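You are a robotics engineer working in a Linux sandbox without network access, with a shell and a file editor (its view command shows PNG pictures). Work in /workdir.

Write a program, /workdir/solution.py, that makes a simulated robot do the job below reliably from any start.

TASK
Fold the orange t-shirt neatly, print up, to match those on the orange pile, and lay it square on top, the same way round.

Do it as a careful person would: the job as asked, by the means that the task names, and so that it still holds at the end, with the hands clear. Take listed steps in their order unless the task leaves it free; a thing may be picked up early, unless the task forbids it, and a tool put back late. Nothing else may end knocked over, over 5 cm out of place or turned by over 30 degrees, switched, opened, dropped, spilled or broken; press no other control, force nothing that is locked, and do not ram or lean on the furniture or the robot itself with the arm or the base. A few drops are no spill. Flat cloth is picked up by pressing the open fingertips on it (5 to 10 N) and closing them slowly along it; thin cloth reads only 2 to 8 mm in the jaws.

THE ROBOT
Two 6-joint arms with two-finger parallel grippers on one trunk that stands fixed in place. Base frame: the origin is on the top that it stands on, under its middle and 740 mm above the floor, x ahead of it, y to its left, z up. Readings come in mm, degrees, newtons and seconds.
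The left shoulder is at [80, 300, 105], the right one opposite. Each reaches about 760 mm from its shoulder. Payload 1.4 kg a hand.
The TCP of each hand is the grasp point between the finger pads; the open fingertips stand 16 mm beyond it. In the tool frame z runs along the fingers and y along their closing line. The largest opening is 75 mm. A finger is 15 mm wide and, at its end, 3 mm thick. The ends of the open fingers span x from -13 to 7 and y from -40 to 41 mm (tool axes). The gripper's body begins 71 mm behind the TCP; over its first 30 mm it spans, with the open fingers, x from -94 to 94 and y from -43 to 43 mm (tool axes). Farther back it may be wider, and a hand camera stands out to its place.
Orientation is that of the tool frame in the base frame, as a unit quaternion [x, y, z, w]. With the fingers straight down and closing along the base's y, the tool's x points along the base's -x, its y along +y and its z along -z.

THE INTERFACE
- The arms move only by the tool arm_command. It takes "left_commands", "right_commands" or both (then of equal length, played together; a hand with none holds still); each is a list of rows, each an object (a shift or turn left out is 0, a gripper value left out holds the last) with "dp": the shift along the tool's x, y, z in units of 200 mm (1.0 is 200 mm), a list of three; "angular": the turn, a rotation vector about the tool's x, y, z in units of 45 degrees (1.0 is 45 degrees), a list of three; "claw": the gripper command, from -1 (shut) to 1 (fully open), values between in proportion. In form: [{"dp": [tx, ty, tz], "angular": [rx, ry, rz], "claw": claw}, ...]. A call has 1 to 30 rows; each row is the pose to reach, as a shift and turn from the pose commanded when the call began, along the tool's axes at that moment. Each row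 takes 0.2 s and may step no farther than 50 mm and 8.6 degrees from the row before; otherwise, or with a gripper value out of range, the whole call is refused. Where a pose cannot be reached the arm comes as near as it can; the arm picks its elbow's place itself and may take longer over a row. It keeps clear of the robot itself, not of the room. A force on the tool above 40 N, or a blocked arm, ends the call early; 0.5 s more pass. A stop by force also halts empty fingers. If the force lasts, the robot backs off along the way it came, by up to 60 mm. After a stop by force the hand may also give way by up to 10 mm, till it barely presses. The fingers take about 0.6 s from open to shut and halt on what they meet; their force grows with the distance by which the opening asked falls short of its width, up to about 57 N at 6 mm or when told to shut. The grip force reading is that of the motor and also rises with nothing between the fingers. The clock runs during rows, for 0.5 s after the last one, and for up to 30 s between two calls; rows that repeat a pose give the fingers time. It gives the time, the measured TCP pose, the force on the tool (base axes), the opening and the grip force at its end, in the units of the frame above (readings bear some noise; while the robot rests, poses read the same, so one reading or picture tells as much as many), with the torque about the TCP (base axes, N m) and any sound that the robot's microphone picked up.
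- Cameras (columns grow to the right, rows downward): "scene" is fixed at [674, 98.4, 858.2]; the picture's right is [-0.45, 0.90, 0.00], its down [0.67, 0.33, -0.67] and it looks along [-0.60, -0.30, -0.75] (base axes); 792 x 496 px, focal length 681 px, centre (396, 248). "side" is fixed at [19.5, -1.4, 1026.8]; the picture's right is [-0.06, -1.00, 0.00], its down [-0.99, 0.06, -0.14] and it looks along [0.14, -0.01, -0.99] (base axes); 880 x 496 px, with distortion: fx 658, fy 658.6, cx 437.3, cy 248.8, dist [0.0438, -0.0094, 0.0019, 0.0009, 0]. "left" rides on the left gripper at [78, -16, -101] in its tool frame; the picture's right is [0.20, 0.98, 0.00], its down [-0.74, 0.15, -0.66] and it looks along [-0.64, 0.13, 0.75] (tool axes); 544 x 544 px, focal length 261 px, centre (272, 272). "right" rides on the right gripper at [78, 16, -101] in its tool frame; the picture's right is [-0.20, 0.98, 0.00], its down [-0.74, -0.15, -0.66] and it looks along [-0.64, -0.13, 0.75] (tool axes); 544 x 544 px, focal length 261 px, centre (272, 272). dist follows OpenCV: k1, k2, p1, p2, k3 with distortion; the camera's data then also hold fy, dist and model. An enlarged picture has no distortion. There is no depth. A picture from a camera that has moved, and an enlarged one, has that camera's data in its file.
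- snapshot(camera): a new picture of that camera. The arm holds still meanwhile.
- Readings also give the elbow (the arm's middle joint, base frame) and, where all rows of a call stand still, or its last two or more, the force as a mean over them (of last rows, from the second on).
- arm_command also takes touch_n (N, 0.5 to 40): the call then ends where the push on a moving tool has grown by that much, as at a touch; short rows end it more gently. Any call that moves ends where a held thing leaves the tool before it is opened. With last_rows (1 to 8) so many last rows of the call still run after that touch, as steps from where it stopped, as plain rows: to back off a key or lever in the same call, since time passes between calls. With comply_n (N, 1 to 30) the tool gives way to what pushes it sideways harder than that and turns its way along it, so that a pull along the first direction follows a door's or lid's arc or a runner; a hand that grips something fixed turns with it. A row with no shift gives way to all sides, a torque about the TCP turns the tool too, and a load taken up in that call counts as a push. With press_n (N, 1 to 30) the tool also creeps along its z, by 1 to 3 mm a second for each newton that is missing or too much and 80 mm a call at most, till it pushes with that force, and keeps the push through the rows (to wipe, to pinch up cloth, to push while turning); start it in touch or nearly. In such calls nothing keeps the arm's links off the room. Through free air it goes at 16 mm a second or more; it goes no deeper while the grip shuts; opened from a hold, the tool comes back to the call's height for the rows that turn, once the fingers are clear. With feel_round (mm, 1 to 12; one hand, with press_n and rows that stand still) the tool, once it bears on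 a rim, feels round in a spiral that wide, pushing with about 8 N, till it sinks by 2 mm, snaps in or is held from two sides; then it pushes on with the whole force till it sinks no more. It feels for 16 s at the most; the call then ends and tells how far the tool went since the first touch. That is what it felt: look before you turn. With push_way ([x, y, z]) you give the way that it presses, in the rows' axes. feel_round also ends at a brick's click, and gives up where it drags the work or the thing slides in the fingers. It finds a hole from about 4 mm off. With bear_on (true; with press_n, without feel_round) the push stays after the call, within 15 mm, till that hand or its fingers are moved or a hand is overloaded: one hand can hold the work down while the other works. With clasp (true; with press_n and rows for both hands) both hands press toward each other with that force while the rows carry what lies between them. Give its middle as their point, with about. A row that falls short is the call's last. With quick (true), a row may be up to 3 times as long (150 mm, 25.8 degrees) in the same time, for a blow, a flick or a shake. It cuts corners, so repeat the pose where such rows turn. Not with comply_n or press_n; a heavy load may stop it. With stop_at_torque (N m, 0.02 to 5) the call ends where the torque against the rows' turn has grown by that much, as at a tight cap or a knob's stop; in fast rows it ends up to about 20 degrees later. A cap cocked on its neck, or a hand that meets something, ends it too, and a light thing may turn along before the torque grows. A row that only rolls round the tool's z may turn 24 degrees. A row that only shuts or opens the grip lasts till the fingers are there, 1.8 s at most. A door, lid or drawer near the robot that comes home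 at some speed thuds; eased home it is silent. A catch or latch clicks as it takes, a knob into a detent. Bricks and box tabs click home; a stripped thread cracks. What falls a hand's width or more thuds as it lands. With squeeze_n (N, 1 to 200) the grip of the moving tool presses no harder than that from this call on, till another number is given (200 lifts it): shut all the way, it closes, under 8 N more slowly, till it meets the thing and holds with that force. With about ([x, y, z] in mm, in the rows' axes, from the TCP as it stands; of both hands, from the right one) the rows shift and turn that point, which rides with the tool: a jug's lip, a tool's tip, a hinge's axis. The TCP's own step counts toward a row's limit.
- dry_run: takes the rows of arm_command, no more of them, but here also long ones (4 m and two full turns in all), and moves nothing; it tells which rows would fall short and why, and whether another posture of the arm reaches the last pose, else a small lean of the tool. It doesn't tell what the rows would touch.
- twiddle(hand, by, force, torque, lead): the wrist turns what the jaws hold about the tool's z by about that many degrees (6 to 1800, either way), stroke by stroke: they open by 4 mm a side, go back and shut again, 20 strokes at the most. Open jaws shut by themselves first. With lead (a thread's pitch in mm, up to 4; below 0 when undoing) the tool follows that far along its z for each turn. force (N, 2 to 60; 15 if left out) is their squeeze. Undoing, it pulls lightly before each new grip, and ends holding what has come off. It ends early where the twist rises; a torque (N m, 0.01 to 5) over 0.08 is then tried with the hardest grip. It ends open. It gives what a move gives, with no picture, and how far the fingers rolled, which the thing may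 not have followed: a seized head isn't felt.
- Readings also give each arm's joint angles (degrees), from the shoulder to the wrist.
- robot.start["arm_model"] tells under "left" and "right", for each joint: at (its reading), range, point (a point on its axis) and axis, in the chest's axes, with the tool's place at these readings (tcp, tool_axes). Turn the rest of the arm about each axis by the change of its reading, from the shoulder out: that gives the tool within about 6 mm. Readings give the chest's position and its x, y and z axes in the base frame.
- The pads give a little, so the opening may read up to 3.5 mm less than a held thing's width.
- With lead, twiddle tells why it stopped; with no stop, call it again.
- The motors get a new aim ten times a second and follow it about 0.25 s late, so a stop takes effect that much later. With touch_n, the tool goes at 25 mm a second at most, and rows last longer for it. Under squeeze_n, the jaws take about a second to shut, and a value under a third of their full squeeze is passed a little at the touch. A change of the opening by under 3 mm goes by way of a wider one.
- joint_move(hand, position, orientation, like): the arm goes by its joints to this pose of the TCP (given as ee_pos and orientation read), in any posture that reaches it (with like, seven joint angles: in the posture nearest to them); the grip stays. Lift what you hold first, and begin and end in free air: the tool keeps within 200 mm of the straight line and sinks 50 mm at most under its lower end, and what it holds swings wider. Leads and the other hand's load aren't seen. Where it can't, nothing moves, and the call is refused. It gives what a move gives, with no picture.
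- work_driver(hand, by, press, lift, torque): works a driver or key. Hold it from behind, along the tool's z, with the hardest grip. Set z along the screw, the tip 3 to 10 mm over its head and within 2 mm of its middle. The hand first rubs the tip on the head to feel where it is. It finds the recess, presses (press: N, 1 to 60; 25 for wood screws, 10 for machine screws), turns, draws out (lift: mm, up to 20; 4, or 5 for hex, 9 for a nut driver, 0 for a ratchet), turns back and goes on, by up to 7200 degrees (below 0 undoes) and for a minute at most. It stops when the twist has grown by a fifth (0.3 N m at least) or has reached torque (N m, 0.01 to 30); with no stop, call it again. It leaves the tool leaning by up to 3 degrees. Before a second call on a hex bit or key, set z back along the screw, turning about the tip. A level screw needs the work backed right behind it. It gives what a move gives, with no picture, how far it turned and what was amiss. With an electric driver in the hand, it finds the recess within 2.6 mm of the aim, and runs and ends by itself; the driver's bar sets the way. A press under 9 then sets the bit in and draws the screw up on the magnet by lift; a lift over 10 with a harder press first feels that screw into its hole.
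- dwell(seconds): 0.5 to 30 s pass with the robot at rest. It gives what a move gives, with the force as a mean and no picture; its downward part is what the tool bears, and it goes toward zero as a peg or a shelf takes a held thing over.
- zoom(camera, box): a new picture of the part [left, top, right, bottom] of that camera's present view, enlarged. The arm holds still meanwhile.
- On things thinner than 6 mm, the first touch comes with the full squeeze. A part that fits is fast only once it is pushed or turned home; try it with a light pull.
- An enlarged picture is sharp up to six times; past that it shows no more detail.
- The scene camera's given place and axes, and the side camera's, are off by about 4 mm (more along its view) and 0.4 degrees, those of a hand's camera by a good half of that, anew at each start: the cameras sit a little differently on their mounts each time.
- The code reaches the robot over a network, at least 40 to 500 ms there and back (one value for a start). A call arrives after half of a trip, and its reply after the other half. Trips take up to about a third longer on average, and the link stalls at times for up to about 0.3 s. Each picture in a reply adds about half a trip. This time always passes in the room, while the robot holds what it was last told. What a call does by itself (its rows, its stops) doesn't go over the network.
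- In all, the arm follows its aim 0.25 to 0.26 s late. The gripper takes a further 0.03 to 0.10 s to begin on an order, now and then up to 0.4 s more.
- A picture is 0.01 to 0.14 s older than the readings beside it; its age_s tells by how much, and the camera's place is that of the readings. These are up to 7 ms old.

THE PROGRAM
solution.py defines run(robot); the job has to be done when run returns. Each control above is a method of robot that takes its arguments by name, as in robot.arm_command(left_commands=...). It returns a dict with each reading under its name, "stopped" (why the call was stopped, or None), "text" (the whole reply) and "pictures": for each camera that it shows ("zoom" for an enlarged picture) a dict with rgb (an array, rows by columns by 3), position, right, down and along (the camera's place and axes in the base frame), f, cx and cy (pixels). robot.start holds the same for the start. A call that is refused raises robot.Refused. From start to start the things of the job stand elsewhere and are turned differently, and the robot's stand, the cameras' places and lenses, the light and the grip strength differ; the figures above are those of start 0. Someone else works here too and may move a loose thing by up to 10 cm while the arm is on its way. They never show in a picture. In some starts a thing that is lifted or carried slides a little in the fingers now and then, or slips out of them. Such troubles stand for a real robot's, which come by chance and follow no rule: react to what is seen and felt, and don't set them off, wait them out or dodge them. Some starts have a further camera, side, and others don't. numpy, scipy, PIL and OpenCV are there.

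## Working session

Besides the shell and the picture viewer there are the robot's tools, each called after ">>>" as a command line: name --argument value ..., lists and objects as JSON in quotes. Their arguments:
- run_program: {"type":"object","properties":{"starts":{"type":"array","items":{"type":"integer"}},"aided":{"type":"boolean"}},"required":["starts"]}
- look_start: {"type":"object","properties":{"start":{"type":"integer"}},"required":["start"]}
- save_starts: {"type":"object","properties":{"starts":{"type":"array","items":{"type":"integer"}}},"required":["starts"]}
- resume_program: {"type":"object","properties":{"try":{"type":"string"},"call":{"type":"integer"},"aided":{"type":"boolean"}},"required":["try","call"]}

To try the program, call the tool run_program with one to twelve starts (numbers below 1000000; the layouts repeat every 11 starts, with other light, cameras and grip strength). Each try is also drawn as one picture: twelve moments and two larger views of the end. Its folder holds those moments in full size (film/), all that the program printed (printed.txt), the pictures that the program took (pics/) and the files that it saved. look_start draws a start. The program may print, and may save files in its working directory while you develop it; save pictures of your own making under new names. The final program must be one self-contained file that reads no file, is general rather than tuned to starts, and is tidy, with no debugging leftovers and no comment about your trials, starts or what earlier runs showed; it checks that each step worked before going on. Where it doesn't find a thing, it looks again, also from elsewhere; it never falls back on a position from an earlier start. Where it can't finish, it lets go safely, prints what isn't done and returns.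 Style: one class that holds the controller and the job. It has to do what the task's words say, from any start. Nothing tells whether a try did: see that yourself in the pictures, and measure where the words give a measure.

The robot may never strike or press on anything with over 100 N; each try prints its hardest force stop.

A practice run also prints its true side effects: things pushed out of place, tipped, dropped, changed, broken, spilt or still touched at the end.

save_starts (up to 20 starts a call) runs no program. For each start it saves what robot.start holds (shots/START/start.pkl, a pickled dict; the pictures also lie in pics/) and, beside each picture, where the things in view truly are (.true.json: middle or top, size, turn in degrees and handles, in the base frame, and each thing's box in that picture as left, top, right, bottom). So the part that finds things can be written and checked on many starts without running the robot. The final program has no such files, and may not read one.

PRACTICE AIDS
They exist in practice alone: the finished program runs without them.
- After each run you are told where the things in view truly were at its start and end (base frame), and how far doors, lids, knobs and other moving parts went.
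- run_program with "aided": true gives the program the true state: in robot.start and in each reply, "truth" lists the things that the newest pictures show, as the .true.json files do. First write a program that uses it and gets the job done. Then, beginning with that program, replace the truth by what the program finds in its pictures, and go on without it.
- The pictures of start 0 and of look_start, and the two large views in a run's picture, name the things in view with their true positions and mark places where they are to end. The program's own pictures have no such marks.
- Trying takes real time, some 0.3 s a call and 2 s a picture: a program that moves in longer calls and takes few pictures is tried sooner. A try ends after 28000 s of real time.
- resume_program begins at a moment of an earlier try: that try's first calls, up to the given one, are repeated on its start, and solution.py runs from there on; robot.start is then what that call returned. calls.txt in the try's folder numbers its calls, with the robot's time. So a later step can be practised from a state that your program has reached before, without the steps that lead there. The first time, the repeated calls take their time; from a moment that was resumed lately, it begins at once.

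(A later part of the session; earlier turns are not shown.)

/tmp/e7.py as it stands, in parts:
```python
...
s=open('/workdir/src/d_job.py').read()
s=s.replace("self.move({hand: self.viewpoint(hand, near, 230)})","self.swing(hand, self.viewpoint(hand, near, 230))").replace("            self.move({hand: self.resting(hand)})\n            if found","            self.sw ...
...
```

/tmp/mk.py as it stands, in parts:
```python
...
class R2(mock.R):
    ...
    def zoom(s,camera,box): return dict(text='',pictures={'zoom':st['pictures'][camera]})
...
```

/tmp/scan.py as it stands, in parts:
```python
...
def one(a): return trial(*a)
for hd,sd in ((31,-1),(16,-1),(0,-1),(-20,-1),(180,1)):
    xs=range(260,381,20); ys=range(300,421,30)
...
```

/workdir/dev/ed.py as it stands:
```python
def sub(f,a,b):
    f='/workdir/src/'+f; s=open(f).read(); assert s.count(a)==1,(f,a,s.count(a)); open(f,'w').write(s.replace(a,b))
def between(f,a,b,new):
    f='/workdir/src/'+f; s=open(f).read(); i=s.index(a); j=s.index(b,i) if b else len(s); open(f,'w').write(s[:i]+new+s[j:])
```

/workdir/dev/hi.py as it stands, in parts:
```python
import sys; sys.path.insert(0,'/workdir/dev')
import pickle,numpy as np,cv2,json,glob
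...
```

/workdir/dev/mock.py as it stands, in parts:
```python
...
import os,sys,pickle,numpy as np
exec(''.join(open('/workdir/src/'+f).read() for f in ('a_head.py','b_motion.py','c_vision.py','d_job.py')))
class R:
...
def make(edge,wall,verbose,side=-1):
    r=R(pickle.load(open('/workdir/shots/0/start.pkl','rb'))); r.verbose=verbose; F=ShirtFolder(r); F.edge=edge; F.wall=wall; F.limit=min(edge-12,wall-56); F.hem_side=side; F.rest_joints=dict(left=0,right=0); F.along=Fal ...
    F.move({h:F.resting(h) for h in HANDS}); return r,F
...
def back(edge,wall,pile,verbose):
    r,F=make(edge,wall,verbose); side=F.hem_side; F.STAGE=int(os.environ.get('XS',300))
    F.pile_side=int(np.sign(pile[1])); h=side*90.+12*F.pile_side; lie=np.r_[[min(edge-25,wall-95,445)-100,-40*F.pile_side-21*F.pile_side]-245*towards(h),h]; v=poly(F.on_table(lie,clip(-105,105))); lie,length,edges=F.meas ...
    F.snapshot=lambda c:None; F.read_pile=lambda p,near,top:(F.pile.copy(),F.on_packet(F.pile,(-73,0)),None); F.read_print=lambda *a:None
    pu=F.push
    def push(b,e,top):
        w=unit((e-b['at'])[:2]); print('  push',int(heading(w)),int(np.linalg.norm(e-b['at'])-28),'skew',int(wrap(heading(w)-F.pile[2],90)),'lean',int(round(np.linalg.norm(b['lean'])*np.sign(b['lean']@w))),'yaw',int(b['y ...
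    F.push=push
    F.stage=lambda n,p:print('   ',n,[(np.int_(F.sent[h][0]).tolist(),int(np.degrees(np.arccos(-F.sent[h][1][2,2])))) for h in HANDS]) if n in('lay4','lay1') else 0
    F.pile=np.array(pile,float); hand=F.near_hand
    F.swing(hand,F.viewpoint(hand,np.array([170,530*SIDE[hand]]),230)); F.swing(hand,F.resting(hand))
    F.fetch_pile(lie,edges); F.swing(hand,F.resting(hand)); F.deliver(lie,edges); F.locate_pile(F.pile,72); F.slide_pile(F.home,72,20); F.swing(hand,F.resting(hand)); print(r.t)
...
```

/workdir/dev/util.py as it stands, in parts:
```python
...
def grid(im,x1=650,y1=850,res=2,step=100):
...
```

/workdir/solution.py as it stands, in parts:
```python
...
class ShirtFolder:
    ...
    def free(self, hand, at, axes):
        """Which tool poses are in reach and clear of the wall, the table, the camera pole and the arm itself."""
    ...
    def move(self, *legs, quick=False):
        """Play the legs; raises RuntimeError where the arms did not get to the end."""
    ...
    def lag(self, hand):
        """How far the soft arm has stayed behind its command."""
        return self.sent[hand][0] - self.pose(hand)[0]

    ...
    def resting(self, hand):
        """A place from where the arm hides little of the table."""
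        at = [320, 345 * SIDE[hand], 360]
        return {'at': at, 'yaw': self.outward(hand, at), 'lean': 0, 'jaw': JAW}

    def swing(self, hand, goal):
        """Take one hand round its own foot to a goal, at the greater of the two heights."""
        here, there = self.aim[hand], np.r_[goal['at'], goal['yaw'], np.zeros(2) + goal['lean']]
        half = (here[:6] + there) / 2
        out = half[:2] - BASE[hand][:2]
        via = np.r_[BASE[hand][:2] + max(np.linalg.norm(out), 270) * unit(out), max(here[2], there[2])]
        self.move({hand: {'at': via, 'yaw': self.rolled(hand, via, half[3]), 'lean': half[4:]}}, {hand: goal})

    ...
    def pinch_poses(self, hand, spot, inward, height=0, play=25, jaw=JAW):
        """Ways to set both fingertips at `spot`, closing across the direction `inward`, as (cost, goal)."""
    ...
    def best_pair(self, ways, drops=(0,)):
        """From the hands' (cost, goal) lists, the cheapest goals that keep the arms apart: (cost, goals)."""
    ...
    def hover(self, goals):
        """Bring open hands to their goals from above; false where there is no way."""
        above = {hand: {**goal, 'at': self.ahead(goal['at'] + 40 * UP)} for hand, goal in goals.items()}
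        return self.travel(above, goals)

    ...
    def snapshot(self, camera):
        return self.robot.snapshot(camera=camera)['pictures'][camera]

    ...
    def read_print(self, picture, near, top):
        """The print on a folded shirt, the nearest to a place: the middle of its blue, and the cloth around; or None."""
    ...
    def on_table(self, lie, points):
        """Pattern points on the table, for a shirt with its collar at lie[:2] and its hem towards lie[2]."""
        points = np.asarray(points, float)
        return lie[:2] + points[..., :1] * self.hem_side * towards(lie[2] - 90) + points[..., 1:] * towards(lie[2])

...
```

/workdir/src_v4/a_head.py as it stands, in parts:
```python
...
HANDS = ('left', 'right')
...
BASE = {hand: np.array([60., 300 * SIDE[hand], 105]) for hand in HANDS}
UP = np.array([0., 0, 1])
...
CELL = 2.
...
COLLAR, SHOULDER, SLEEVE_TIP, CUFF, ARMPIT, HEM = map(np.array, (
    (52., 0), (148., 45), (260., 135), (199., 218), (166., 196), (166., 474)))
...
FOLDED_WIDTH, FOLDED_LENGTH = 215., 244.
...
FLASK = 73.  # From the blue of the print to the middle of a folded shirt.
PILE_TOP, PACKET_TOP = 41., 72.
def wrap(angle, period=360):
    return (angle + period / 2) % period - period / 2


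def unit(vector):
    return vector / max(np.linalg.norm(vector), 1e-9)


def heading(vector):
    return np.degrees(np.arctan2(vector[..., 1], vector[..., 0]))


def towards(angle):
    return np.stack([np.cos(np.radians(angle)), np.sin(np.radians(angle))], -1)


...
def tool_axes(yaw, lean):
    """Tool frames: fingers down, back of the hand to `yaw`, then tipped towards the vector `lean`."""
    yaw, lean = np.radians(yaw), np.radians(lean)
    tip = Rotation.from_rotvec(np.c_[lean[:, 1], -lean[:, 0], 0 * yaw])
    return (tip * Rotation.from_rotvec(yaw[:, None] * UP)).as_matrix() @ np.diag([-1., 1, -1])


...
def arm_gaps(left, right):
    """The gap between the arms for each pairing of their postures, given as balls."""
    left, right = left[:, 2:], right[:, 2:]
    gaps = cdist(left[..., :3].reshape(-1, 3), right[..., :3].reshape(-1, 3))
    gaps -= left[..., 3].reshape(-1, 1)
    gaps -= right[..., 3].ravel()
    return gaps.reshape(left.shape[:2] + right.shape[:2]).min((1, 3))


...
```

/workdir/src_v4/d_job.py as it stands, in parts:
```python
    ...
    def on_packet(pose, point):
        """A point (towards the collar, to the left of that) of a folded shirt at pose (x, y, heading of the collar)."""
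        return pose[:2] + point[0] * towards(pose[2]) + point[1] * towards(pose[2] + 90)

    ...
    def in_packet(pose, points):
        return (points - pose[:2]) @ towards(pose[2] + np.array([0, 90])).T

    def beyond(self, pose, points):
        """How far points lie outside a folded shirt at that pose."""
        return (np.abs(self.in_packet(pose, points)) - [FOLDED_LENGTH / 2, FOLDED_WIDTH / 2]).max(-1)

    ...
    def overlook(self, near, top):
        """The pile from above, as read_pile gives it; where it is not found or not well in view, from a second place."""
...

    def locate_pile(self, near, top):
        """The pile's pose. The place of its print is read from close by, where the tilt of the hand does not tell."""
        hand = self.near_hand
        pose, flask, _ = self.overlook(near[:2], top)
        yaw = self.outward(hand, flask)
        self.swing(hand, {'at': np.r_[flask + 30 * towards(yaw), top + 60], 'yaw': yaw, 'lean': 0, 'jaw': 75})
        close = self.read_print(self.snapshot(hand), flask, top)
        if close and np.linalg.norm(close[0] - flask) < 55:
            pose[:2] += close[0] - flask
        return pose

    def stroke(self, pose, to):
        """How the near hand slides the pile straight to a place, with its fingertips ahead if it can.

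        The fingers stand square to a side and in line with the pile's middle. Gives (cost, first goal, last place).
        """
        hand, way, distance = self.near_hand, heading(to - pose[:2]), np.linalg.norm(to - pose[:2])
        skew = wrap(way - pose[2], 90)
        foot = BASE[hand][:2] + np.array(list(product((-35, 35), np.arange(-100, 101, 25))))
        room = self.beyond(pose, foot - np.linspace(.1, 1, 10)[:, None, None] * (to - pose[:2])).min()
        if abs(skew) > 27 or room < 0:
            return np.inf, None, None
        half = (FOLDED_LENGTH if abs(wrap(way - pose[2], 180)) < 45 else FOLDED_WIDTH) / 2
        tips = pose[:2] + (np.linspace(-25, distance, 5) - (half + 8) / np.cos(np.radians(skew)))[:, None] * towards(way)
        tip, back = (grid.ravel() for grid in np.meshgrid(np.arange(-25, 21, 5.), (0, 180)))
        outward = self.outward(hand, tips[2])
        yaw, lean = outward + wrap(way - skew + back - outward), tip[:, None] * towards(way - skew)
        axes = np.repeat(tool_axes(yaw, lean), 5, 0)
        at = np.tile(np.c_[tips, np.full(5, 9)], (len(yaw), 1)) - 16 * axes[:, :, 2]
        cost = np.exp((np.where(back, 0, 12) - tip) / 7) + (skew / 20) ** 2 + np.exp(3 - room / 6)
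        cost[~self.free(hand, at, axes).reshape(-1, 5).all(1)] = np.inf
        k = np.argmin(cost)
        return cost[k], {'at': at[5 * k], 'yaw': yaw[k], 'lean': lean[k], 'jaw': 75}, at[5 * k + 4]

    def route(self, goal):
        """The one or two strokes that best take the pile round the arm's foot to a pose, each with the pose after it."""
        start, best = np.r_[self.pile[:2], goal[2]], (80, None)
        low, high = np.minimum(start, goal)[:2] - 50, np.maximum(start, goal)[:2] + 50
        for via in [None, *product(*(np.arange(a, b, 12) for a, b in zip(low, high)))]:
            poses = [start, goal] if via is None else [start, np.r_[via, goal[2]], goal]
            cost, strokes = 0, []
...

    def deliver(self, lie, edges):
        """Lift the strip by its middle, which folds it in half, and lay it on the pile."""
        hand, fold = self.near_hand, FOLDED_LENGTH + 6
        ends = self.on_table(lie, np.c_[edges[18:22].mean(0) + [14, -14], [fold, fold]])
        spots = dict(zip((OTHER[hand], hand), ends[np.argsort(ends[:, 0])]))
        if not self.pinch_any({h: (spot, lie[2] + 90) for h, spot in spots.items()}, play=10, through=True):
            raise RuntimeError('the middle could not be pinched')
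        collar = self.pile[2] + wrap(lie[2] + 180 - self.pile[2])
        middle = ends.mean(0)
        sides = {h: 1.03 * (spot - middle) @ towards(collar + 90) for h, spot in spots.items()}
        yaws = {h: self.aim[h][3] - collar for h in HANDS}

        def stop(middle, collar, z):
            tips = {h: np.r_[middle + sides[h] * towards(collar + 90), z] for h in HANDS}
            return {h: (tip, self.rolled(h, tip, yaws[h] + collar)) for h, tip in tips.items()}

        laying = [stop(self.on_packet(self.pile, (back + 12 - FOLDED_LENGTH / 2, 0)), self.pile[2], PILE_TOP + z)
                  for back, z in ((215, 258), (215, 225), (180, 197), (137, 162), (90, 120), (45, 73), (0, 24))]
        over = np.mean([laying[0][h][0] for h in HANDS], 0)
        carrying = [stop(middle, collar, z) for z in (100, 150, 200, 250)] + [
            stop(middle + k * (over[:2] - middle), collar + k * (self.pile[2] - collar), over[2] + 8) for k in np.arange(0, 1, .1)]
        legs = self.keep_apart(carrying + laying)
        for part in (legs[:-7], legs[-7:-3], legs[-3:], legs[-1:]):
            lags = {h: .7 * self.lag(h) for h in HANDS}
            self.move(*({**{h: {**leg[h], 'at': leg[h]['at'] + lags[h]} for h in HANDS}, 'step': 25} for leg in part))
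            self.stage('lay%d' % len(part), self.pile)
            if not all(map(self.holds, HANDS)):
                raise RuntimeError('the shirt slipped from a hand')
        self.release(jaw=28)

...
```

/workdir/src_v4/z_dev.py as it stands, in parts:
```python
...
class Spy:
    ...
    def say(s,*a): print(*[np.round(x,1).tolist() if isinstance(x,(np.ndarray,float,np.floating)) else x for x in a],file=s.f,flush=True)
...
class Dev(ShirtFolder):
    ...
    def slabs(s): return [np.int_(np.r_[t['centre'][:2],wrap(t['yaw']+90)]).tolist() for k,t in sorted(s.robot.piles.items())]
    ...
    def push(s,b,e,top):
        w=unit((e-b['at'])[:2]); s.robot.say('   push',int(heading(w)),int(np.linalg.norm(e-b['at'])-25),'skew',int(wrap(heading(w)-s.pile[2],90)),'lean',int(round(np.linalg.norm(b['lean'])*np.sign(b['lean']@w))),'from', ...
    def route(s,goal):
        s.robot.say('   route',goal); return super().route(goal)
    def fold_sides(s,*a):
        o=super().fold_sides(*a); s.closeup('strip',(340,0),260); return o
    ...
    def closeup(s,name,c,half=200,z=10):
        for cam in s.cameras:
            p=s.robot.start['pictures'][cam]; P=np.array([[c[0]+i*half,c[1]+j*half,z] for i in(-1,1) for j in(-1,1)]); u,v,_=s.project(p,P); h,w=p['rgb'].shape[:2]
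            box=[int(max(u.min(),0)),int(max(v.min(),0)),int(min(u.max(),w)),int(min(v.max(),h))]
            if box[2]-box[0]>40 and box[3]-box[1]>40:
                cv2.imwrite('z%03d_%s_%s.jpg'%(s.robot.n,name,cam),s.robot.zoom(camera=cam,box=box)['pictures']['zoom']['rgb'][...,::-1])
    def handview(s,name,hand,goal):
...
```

```bash
cd /workdir; cat > /tmp/e1.py <<'EOF'
import sys; sys.path.insert(0,'/workdir/dev')
from ed import *
sub('a_head.py',"    left, right = left[:, 2:], right[:, 2:]\n","")
between('d_job.py','    def locate_pile','    def deliver','''    def locate_pile(self, near, top):
        """The pose of the pile, which lies about at `near`. Its print is read from close by, where tilt does not tell."""
        hand = self.near_hand
        pose, flask, points = self.overlook(near[:2], top)
        turn = wrap(pose[2] - near[2], 90) if len(points) * CELL ** 2 < 56000 else 0
        yaw = self.outward(hand, flask)
        self.swing(hand, {'at': np.r_[flask + 30 * towards(yaw), top + 60], 'yaw': yaw, 'lean': 0, 'jaw': 75})
        close = self.read_print(self.snapshot(hand), flask, top)
        if close and np.linalg.norm(close[0] - flask) < 55:
            flask = close[0]
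        return np.r_[flask + FLASK * towards(near[2] + turn), near[2] + turn]

    def stroke(self, pose, shift):
        """How the near hand slides the pile by a shift, its fingers square to a side and in line with the middle.

        Gives (cost, first goal, last place), with the fingertips at the height of the table.
        """
        hand, way, distance = self.near_hand, heading(shift), np.linalg.norm(shift)
        skew = wrap(way - pose[2], 90)
        half = (FOLDED_LENGTH if abs(wrap(way - pose[2], 180)) < 45 else FOLDED_WIDTH) / 2
        tips = pose[:2] + (np.linspace(-35, distance, 5) - (half + 8) / np.cos(np.radians(skew)))[:, None] * towards(way)
        foot = BASE[hand][:2] + np.array(list(product((-35, 35), np.arange(-100, 101, 25))))
        room = self.beyond(pose, foot - np.linspace(.1, 1, 10)[:, None, None] * shift).min()
        if room < 0 or cdist(tips, foot).min() < 70:
            return np.inf, None, None
        tip, back = (grid.ravel() for grid in np.meshgrid(np.arange(-20, 11, 5.), (0, 180)))
        outward = self.outward(hand, tips[2])
        yaw, lean = outward + wrap(way - skew + back - outward), tip[:, None] * towards(way - skew)
        axes = np.repeat(tool_axes(yaw, lean), 5, 0)
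        at = np.tile(np.c_[tips, np.zeros(5)], (len(yaw), 1)) - 16 * axes[:, :, 2]
        cost = ((tip - 4) / np.where(back, 9, 4)) ** 2 + (skew / 18) ** 2 + np.exp(3 - room / 6)
        cost[~self.free(hand, at + 8 * UP, axes).reshape(-1, 5).all(1)] = np.inf
        k = np.argmin(cost)
        return cost[k], {'at': at[5 * k], 'yaw': yaw[k], 'lean': lean[k], 'jaw': 75}, at[5 * k + 4]

    def next_stroke(self, goal):
        """The first of the one or two strokes that best take the pile round the arm's foot to a pose, and its shift."""
        start, offset = np.r_[self.pile[:2], goal[2]], goal[:2] - self.pile[:2]
        ways = towards(goal[2] + np.add.outer(np.arange(0, 360, 90), np.arange(-21, 22, 7)))
        routes = [[way * (way @ offset)] for way in ways.reshape(-1, 2) if way @ offset > 12]
        for side, turn in product(range(4), (1, 3)):
            for pair in map(np.array, product(ways[side], ways[(side + turn) % 4])):
                lengths = np.linalg.solve(pair.T, offset)
                if lengths.min() > 25:
                    routes.append(pair * lengths[:, None])
        best = (120, None)
        for shifts in routes:
            first = self.stroke(start, shifts[0])
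            cost = first[0] + (np.linalg.norm(offset - np.sum(shifts, 0)) / 12) ** 2
            if len(shifts) > 1 and cost + 2 < best[0]:
                cost += 2 + self.stroke(start + np.r_[shifts[0], 0], shifts[1])[0]
            if cost < best[0]:
                best = cost, (*first[1:], shifts[0])
        if not best[1]:
            raise RuntimeError('there is no way to slide the pile')
        return best[1]

    def feel_table(self, hand, goal, top):
        """Lower the fingertips to a goal on the table; gives the height that they read there, or None on the pile."""
        self.swing(hand, {**goal, 'at': goal['at'] + (top + 45) * UP})
        for height, most in ((top - 15, top - 3), (20, 34), (-5, 17)):
            self.move({hand: {'at': goal['at'] + height * UP}, 'step': 15})
            floor = self.pose(hand)[0][2] - goal['at'][2]
            if floor > most:
                self.move({hand: {'at': goal['at'] + (top + 45) * UP}})
                return None
        return floor

    def push(self, begin, end, top):
        """Push the pile's lowest shirt along, with the open fingertips just clear of the table, where they would jam."""
        hand, way = self.near_hand, unit(end - begin['at'])
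        for back in (0, 25):
            start = begin['at'] - back * way
            floor = self.feel_table(hand, {**begin, 'at': start}, top)
            if floor is not None:
                break
        else:
            raise RuntimeError('the fingers came down on the pile')
        rise = 10
        self.move({hand: {'at': start + (floor + rise + 2) * UP}})
        for at in np.linspace(start, end + 5 * way, 2 + int(np.linalg.norm(end - start) / 45))[1:]:
            self.move({hand: {'at': at + (floor + rise) * UP}, 'step': 15})
            rise = min(rise + 3 * (self.lag(hand) @ way > 14), 16)
        self.move({hand: {'by': 5 * UP - 35 * way}}, {hand: {'by': (top + 35) * UP}})

    def slide_pile(self, goal, top, tolerance, offset=(0, 0)):
        """Slide the pile till it is seen at a pose; `offset` is how far its uppermost shirt lies off its middle."""
        for _ in range(6):
            if np.abs(self.in_packet(goal, self.pile[:2])).max() < tolerance:
                return
            begin, end, shift = self.next_stroke(goal)
            self.push(begin, end, top)
            self.pile = np.r_[self.pile[:2] + shift, goal[2]]
            seen = self.locate_pile(self.pile, top)
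            self.pile = np.r_[self.on_packet(seen, -np.array(offset)), seen[2]]
        raise RuntimeError('the pile would not slide')

    def fetch_pile(self, lie, edges):
        """Slide the pile up to the strip, where both hands reach it."""
        self.pile = self.locate_pile(self.pile, PILE_TOP)
        if self.home is None:
            self.home = self.pile
        strip = self.on_table(lie, list(product(np.linspace(edges.min(), edges.max(), 9), np.linspace(0, HEM[1] + 5, 9))))
        x = 312 + max(-self.pile_side * wrap(self.home[2], 180), 0)
        places = (np.array([x, self.pile_side * y, self.home[2]]) for y in range(300, 481, 5))
        self.slide_pile(next((place for place in places if self.beyond(place, strip).min() > 30), self.pile), PILE_TOP, 27)

''')
sub('z_dev.py','''    def route(s,goal):
        s.robot.say('   route',goal); return super().route(goal)
''','''    def next_stroke(s,goal):
        s.robot.say('   route',goal); return super().next_stroke(goal)
    def feel_table(s,*a):
        o=super().feel_table(*a); s.robot.say('   floor',o); return o
''')
sub('z_dev.py',"int(np.linalg.norm(e-b['at'])-25)","int(np.linalg.norm(e-b['at'])-35)")
sub('z_dev.py',"""                cv2.imwrite('z%03d_%s_%s.jpg'%(s.robot.n,name,cam),s.robot.zoom(camera=cam,box=box)['pictures']['zoom']['rgb'][...,::-1])""",
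"""                z=s.robot.zoom(camera=cam,box=box)['pictures']['zoom']; nm='z%03d_%s_%s'%(s.robot.n,name,cam); cv2.imwrite(nm+'.jpg',z['rgb'][...,::-1],[1,97])
                pickle.dump(dict(p={k:v for k,v in z.items() if k!='rgb'},pose={h:s.pose(h) for h in HANDS},truth=s.robot.truth,piles=s.robot.piles,pile=s.pile),open(nm+'.pkl','wb'))""")
EOF
python3 /tmp/e1.py; cat > src/z_push.py <<'EOF'
class Exp(Dev):
    def pinch_any(s,grips,**k):
        k.pop('through'); cost,goals=s.best_pair({h:s.pinch_poses(h,*g,0,**k) for h,g in grips.items()},(-15,65)); assert s.hover(goals)
        s.move({h:{'jaw':0} for h in HANDS}); return True
    def holds(s,h): return True
    def stage(s,name,pose):
        if name in('lay4','lay1'): s.closeup(name,pose,190,50)
    def job(s):
        r=s.robot; r.say('edge',s.edge,s.wall,s.pile,s.pile_side,s.hem_side); first=s.slabs()
        h=s.hem_side*90.+12*s.pile_side; lie=np.r_[[min(s.edge-25,s.wall-95,445)-100,-61*s.pile_side]-245*towards(h),h]; edges=np.tile([-105.,105],(40,1))
        s.fetch_pile(lie,edges); s.swing(s.near_hand,s.resting(s.near_hand)); s.closeup('staged',s.pile,190,40); s.deliver(lie,edges); s.slide_pile(s.home,PILE_TOP,20)
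        s.swing(s.near_hand,s.resting(s.near_hand)); print('DONE',r.clock,first,s.slabs())
def run(robot):
    try: Exp(Spy(robot)).run()
    except Exception: print(traceback.format_exc()[-400:])
EOF
cat src/{a_head,b_motion,c_vision,d_job,z_dev,z_push}.py > solution.py; python3 -c "import solution"
sed -i "s/F.read_pile=lambda p,near,top:(F.pile.copy(),F.on_packet(F.pile,(-73,0)),None)/F.read_pile=lambda p,near,top:(F.pile.copy(),F.on_packet(F.pile,(-73,0)),[0]); F.feel_table=lambda h,g,t:(ft(h,g,t),5)[1]/; s/^    pu=F.push/    pu=F.push; ft=ShirtFolder.feel_table.__get__(F)/; s/-28),'skew'/-35),'skew'/" dev/mock.py; time timeout 550 python3 dev/mock.py b 2>&1 | cut -c1-200
```

```text
== 0 (450, inf, (205, 520, 180))
  push 13 202 skew 13 lean 5 yaw 0 from [205. 520. 180.]
ERR  71, in back
    F.fetch_pile(lie,edges); F.swing(hand,F.resting(hand)); F.deliver(lie,edges); F.locate_pile(F.pile,72); F.slide_pile(F.home,72,20); F.swing(hand,F.resting(hand)); print(r.t)
    ~~~~~~~~~~~~^^^^^^^^^^^
  File "<string>", line 1066, in fetch_pile
  File "<string>", line 1051, in slide_pile
  File "<string>", line 1015, in next_stroke
RuntimeError: there is no way to slide the pile

== 1 (550, 550, (106, -549, 30))
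  push 22 303 skew -7 lean 5 yaw -150 from [ 106. -549.   30.]
  push 113 42 skew -7 lean -20 yaw -60 from [ 385.6 -430.3   30. ]
    lay4 [([338, -286, 208], 65), ([433, -460, 213], 29)]
    lay1 [([224, -354, 71], 58), ([315, -527, 76], 22)]
ERR g(hand)); F.deliver(lie,edges); F.locate_pile(F.pile,72); F.slide_pile(F.home,72,20); F.swing(hand,F.resting(hand)); print(r.t)
                                                                                                            ~~~~~~~~~~~~^^^^^^^^^^^^^^
  File "<string>", line 1051, in slide_pile
  File "<string>", line 1015, in next_stroke
RuntimeError: there is no way to slide the pile

== 2 (600, 600, (123, -561, 3))
  push 17 228 skew 14 lean 5 yaw -177 from [ 123. -561.    3.]
  push 3 39 skew 0 lean 5 yaw 3 from [ 341.3 -494.3    3. ]
  push 106 159 skew 14 lean -15 yaw -86 from [ 380.5 -492.2    3. ]
    lay4 [([348, -236, 209], 59), ([360, -433, 213], 26)]
    lay1 [([218, -244, 75], 32), ([225, -441, 76], 17)]
  push -108 225 skew -21 lean 5 yaw 92 from [ 333.8 -339.3    3. ]
  push -87 54 skew 0 lean 5 yaw -86 from [ 264.1 -553.6    3. ]
  push -163 184 skew 14 lean 0 yaw 3 from [ 267.  -607.8    3. ]
  push 93 84 skew 0 lean -15 yaw -86 from [  90.2 -661.8    3. ]
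  push 93 29 skew 0 lean 0 yaw -87 from [  85.8 -577.5    3. ]
  push 17 45 skew 14 lean 5 yaw -176 from [  84.3 -548.4    3. ]
ERR ack
    F.fetch_pile(lie,edges); F.swing(hand,F.resting(hand)); F.deliver(lie,edges); F.locate_pile(F.pile,72); F.slide_pile(F.home,72,20); F.swing(hand,F.resting(hand)); print(r.t)
                                                                                                            ~~~~~~~~~~~~^^^^^^^^^^^^^^
  File "<string>", line 1056, in slide_pile
RuntimeError: the pile would not slide

== 3 (600, 600, (192, -582, -13))
  push -13 59 skew 0 lean 5 yaw -193 from [ 192. -582.  -13.]
  push -13 34 skew 0 lean 5 yaw -193 from [ 249.6 -595.3  -13. ]
  push -172 36 skew 21 lean -10 yaw -12 from [ 282.8 -603.   -13. ]
  push -13 35 skew 0 lean 5 yaw -193 from [ 246.7 -608.   -13. ]
  push 69 321 skew -7 lean -10 yaw -103 from [ 281.4 -616.1  -13. ]
  push -123 53 skew -20 lean 0 yaw -103 from [ 391.4 -313.8  -13. ]
ERR ^^^^^^^^^^^^^^^^^^
  File "/workdir/dev/mock.py", line 71, in back
    F.fetch_pile(lie,edges); F.swing(hand,F.resting(hand)); F.deliver(lie,edges); F.locate_pile(F.pile,72); F.slide_pile(F.home,72,20); F.swing(hand,F.resting(hand)); print(r.t)
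    ~~~~~~~~~~~~^^^^^^^^^^^
  File "<string>", line 1066, in fetch_pile
  File "<string>", line 1056, in slide_pile
RuntimeError: the pile would not slide

== 4 (497, inf, (271, 509, 182))
  push 2 56 skew 0 lean 5 yaw 182 from [271. 509. 182.]
  push 2 47 skew 0 lean 5 yaw 2 from [327.8 511.  182. ]
  push -95 181 skew -7 lean -10 yaw 92 from [374.9 512.6 182. ]
  push -178 47 skew 0 lean -5 yaw 1 from [359.  331.6 182. ]
    lay4 [([276, 422, 213], 27), ([288, 225, 210], 52)]
    lay1 [([416, 427, 76], 11), ([424, 229, 72], 53)]
  push 92 166 skew 0 lean 5 yaw -87 from [312. 330. 182.]
  push 91 26 skew 0 lean 5 yaw -88 from [306.2 496.9 182. ]
  push -81 28 skew 6 lean 5 yaw 91 from [305.2 523.5 182. ]
  push 92 29 skew 0 lean 5 yaw -88 from [309.7 495.7 182. ]
  push -80 30 skew 7 lean 5 yaw 91 from [308.6 525.  182. ]
  push 92 26 skew 0 lean 5 yaw -87 from [313.5 494.4 182. ]
ERR ack
    F.fetch_pile(lie,edges); F.swing(hand,F.resting(hand)); F.deliver(lie,edges); F.locate_pile(F.pile,72); F.slide_pile(F.home,72,20); F.swing(hand,F.resting(hand)); print(r.t)
                                                                                                            ~~~~~~~~~~~~^^^^^^^^^^^^^^
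  File "<string>", line 1056, in slide_pile
RuntimeError: the pile would not slide

== 5 (600, 600, (187, -554, 31))
  push 30 194 skew 0 lean 5 yaw -149 from [ 187. -554.   31.]
  push 30 42 skew 0 lean 5 yaw -148 from [ 353.4 -454.    31. ]
  push 121 55 skew 0 lean -10 yaw -58 from [ 390.2 -431.9   31. ]
    lay4 [([328, -281, 207], 66), ([427, -452, 213], 30)]
    lay1 [([218, -349, 71], 57), ([310, -521, 75], 25)]
  push -59 26 skew 0 lean 5 yaw 121 from [ 361.4 -383.9   31. ]
  push 134 29 skew 13 lean -15 yaw -58 from [ 375.2 -406.9   31. ]
  push -127 261 skew 21 lean -10 yaw 31 from [ 354.6 -386.4   31. ]
  push 31 27 skew 0 lean 5 yaw -149 from [ 193.8 -592.3   31. ]
  push -148 27 skew 0 lean 5 yaw 31 from [ 217.6 -577.9   31. ]
  push 31 27 skew 0 lean 5 yaw -149 from [ 193.8 -592.3   31. ]
ERR ack
    F.fetch_pile(lie,edges); F.swing(hand,F.resting(hand)); F.deliver(lie,edges); F.locate_pile(F.pile,72); F.slide_pile(F.home,72,20); F.swing(hand,F.resting(hand)); print(r.t)
                                                                                                            ~~~~~~~~~~~~^^^^^^^^^^^^^^
  File "<string>", line 1056, in slide_pile
RuntimeError: the pile would not slide

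== 6 (600, 600, (207, -536, 16))
  push 29 190 skew 13 lean 5 yaw -163 from [ 207. -536.   16.]
  push 99 73 skew -6 lean 0 yaw -74 from [ 371.8 -440.9   16. ]
  push 127 21 skew 21 lean 5 yaw -74 from [ 360.2 -367.8   16. ]
    lay4 [([340, -244, 209], 59), ([394, -434, 213], 25)]
    lay1 [([214, -282, 73], 42), ([264, -471, 76], 15)]
  push -95 85 skew -21 lean 5 yaw 106 from [ 347.2 -350.5   16. ]
  push -143 166 skew 21 lean -15 yaw 16 from [ 339.7 -436.    16. ]
173.0
== 7 (600, 600, (240, -520, -1))
  push -1 91 skew 0 lean 5 yaw -181 from [ 240. -520.   -1.]
  push -1 48 skew 0 lean 5 yaw 0 from [ 331.6 -521.6   -1. ]
  push 103 197 skew 14 lean -20 yaw -90 from [ 380.2 -522.4   -1. ]
    lay4 [([357, -228, 209], 59), ([356, -425, 214], 21)]
    lay1 [([224, -226, 74], 39), ([222, -424, 76], 16)]
  push -112 212 skew -21 lean 5 yaw 89 from [ 335.7 -329.5   -1. ]
155.00000000000006
== 8 (600, 600, (176, -505, 17))
  push 9 174 skew -7 lean 5 yaw -163 from [ 176. -505.   17.]
  push 16 55 skew 0 lean 5 yaw -162 from [ 348.3 -474.6   17. ]
  push 121 117 skew 14 lean -20 yaw -73 from [ 401.9 -458.2   17. ]
    lay4 [([333, -251, 209], 59), ([389, -440, 213], 25)]
    lay1 [([207, -291, 73], 42), ([259, -480, 76], 20)]
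  push -94 99 skew -21 lean 5 yaw 107 from [ 341.4 -357.6   17. ]
  push -163 165 skew 0 lean -20 yaw 17 from [ 334.4 -456.6   17. ]
177.79999999999998
== 9 (600, 600, (111, -567, -20))
  push -12 211 skew 7 lean 5 yaw -19 from [ 111. -567.  -20.]
  push -178 105 skew 21 lean -20 yaw -20 from [ 316.8 -614.5  -20. ]
  push -20 36 skew 0 lean 5 yaw -200 from [ 211.4 -616.4  -20. ]
  push -179 187 skew 21 lean -10 yaw -20 from [ 245.3 -628.7  -20. ]
  push 1 105 skew 21 lean 5 yaw -200 from [  58.2 -632.   -20. ]
  push -20 39 skew 0 lean 5 yaw -200 from [ 164.2 -630.1  -20. ]
ERR ^^^^^^^^^^^^^^^^^^
  File "/workdir/dev/mock.py", line 71, in back
    F.fetch_pile(lie,edges); F.swing(hand,F.resting(hand)); F.deliver(lie,edges); F.locate_pile(F.pile,72); F.slide_pile(F.home,72,20); F.swing(hand,F.resting(hand)); print(r.t)
    ~~~~~~~~~~~~^^^^^^^^^^^
  File "<string>", line 1066, in fetch_pile
  File "<string>", line 1056, in slide_pile
RuntimeError: the pile would not slide

== 10 (600, 600, (180, -536, 30))
  push 29 195 skew 0 lean 5 yaw -150 from [ 180. -536.   30.]
  push 29 26 skew 0 lean 5 yaw -150 from [ 348.9 -438.5   30. ]
  push 127 42 skew 7 lean -5 yaw -60 from [ 371.4 -425.5   30. ]
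    lay4 [([315, -288, 207], 66), ([410, -461, 213], 31)]
    lay1 [([204, -354, 70], 62), ([292, -528, 75], 24)]
  push -136 219 skew 14 lean -15 yaw 29 from [ 346.1 -391.9   30. ]
147.0
real	0m29.239s
user	0m28.456s
sys	0m0.552s
```

```bash
cd /workdir; cat > /tmp/e2.py <<'EOF'
import sys; sys.path.insert(0,'/workdir/dev')
from ed import *
sub('d_job.py',"""            if len(shifts) > 1 and cost + 2 < best[0]:
""","""            if len(shifts) > 1 and cost < best[0]:
""")
EOF
python3 /tmp/e2.py; time timeout 550 python3 dev/mock.py b 2>&1 | cut -c1-200 | grep -v lay4
```

```text
== 0 (450, inf, (205, 520, 180))
  push 7 83 skew 7 lean 5 yaw 180 from [205. 520. 180.]
  push -82 196 skew 7 lean 5 yaw 90 from [288.  530.2 180. ]
    lay1 [([419, 429, 76], 9), ([419, 231, 72], 49)]
  push 97 186 skew 7 lean 5 yaw -90 from [312. 335. 180.]
  push 172 83 skew -7 lean 0 yaw 0 from [289.3 520.  180. ]
159.79999999999993
== 1 (550, 550, (106, -549, 30))
  push 29 281 skew 0 lean 5 yaw -150 from [ 106. -549.   30.]
    lay1 [([207, -371, 70], 62), ([295, -545, 75], 30)]
ERR g(hand)); F.deliver(lie,edges); F.locate_pile(F.pile,72); F.slide_pile(F.home,72,20); F.swing(hand,F.resting(hand)); print(r.t)
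                                                                                                            ~~~~~~~~~~~~^^^^^^^^^^^^^^
  File "<string>", line 1051, in slide_pile
  File "<string>", line 1015, in next_stroke
RuntimeError: there is no way to slide the pile

== 2 (600, 600, (123, -561, 3))
  push 9 181 skew 6 lean 5 yaw -177 from [ 123. -561.    3.]
  push 86 184 skew -7 lean 0 yaw -87 from [ 302.1 -529.4    3. ]
    lay1 [([200, -249, 74], 37), ([208, -445, 76], 10)]
  push -100 211 skew -13 lean 5 yaw 93 from [ 315. -345.    3.]
  push -177 151 skew 0 lean 0 yaw 3 from [ 274.6 -553.1    3. ]
162.4
== 3 (600, 600, (192, -582, -13))
  push 63 283 skew -14 lean 5 yaw -103 from [ 192. -582.  -13.]
    lay1 [([232, -206, 74], 34), ([190, -399, 76], 16)]
  push -117 283 skew -14 lean 5 yaw 76 from [ 320.7 -329.4  -13. ]
120.00000000000001
== 4 (497, inf, (271, 509, 182))
  push -81 183 skew 7 lean 5 yaw 91 from [271. 509. 182.]
    lay1 [([404, 426, 76], 9), ([409, 229, 73], 47)]
  push 99 183 skew 7 lean 5 yaw -87 from [299.7 328.  182. ]
113.80000000000003
== 5 (600, 600, (187, -554, 31))
  push 45 222 skew 14 lean 5 yaw -149 from [ 187. -554.   31.]
    lay1 [([202, -361, 70], 62), ([293, -533, 75], 25)]
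  push -135 222 skew 14 lean -10 yaw 30 from [ 344.5 -396.5   31. ]
111.80000000000003
== 6 (600, 600, (207, -536, 16))
  push 23 150 skew 7 lean 5 yaw -164 from [ 207. -536.   16.]
  push 99 113 skew -7 lean 0 yaw -74 from [ 345.8 -477.1   16. ]
    lay1 [([196, -295, 73], 47), ([244, -486, 76], 20)]
  push -95 106 skew -21 lean 5 yaw 106 from [ 328. -365.   16.]
  push -149 128 skew 14 lean -10 yaw 15 from [ 318.7 -471.5   16. ]
155.2
== 7 (600, 600, (240, -520, -1))
  push 68 198 skew -21 lean 5 yaw -91 from [ 240. -520.   -1.]
    lay1 [([205, -232, 74], 37), ([199, -429, 76], 16)]
  push -112 198 skew -21 lean 5 yaw 89 from [ 314.4 -336.    -1. ]
112.80000000000001
== 8 (600, 600, (176, -505, 17))
  push 9 174 skew -7 lean 5 yaw -163 from [ 176. -505.   17.]
  push 100 111 skew -7 lean 0 yaw -73 from [ 348.3 -474.6   17. ]
    lay1 [([196, -298, 73], 47), ([247, -488, 76], 20)]
  push -94 95 skew -21 lean 5 yaw 106 from [ 329. -365.   17.]
  push -163 153 skew 0 lean -15 yaw 16 from [ 322.3 -460.3   17. ]
156.19999999999996
== 9 (600, 600, (111, -567, -20))
  push -13 112 skew 7 lean 5 yaw -200 from [ 111. -567.  -20.]
  push 70 268 skew 0 lean 0 yaw -110 from [ 220.2 -592.2  -20. ]
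    lay1 [([239, -207, 74], 33), ([174, -393, 76], 17)]
  push -117 274 skew -7 lean 5 yaw 69 from [ 312. -340.  -20.]
  push 167 78 skew 7 lean 5 yaw -20 from [ 187.4 -584.6  -20. ]
162.6
== 10 (600, 600, (180, -536, 30))
  push 37 214 skew 7 lean 5 yaw -150 from [ 180. -536.   30.]
    lay1 [([209, -369, 70], 64), ([298, -543, 76], 23)]
  push 120 26 skew 0 lean 0 yaw -59 from [ 351.1 -407.1   30. ]
  push -136 219 skew 14 lean -10 yaw 29 from [ 337.6 -383.8   30. ]
128.40000000000003
real	0m25.026s
user	0m24.914s
sys	0m0.166s
```

```bash
cd /workdir; cat > /tmp/e2.py <<'EOF'
import sys; sys.path.insert(0,'/workdir/dev')
from ed import *
sub('d_job.py',"np.arange(-21, 22, 7)","np.arange(-28, 29, 7)")
sub('d_job.py',"np.arange(-20, 11, 5.), (0, 180)","np.arange(-25, 11, 5.), (0, 180)")
EOF
python3 /tmp/e2.py; cat > /tmp/scan2.py <<'EOF'
src=open('/tmp/scan.py').read(); exec(src[:src.index('for hd,sd')])
xs=range(280,381,20); ys=range(330,441,22)
def home(a):
    (x,y,hd),wall,goal=a; r,F=make(wall,wall,False); F.pile_side=-1; F.pile=np.array([x,y,hd],float); out=''
    for k in range(4):
        if np.abs(F.in_packet(np.array(goal,float),F.pile[:2])).max()<20: return '%-7s'%out
        try: b,e,sh=F.next_stroke(np.array(goal,float))
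        except RuntimeError: return '%-7s'%(out+'X')
        F.pile[:2]+=sh; out+='%d'%(abs(wrap(heading(sh)-hd,90))/7+.5)
    return '%-7s'%(out+'?')
with mp.Pool(2) as p:
    for wall,goal in ((550,(106,-549,30)),(596,(180,-536,30))):
        out=p.map(home,[((x,-y,30),wall,goal) for y in ys for x in xs]); print(wall,list(xs))
        for i,y in enumerate(ys): print(y,''.join(out[i*len(xs):(i+1)*len(xs)]))
    out=p.map(one,[((x,-y,31),550,550) for y in ys for x in xs])
    for i,y in enumerate(ys): print(y,''.join(out[i*len(xs):(i+1)*len(xs)]))
EOF
time timeout 570 python3 /tmp/scan2.py
```

```text
550 [280, 300, 320, 340, 360, 380]
330 40     40     41     40     42     X      
352 40     40     42     41     43     X      
374 40     41     41     20     42     X      
396 30     40     31     21     43     X      
418 20     30     21     20     42     X      
440 20     0      31     23     030    X      
596 [280, 300, 320, 340, 360, 380]
330 31     32     12     40     40     30     
352 02     02     32     3      30     040    
374 21     22     3      2      2      040    
396 11     21     2      2      1      141    
418 01     2      2      02     02     02     
440 2      1      1      02     12     12     
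330  23/56  36/51  49/50  57/54  64/57  62/57 
352  23/56  38/54  55/56  52/57  64/58  68/61 
374  28/59  43/58  52/62  58/61  56/61  64/64 
396  28/69  46/71  52/68  51/65  52/68  57/68 
418  33/83  39/74  40/70  54/70  57/70  52/75 
440  22/80  34/87  36/74  43/74  46/76  52/78 
real	0m28.154s
user	0m50.189s
sys	0m0.665s
```

```bash
cd /workdir; sed -i 's/x = 312 + max(-self.pile_side/x = 312 + .55 * max(-self.pile_side/; s/self.pile), PILE_TOP, 27)/self.pile), PILE_TOP, 24)/' src/d_job.py; cat src/{a_head,b_motion,c_vision,d_job,z_dev,z_push}.py > solution.py; python3 -c "import solution"
```

```text
(no output)
```

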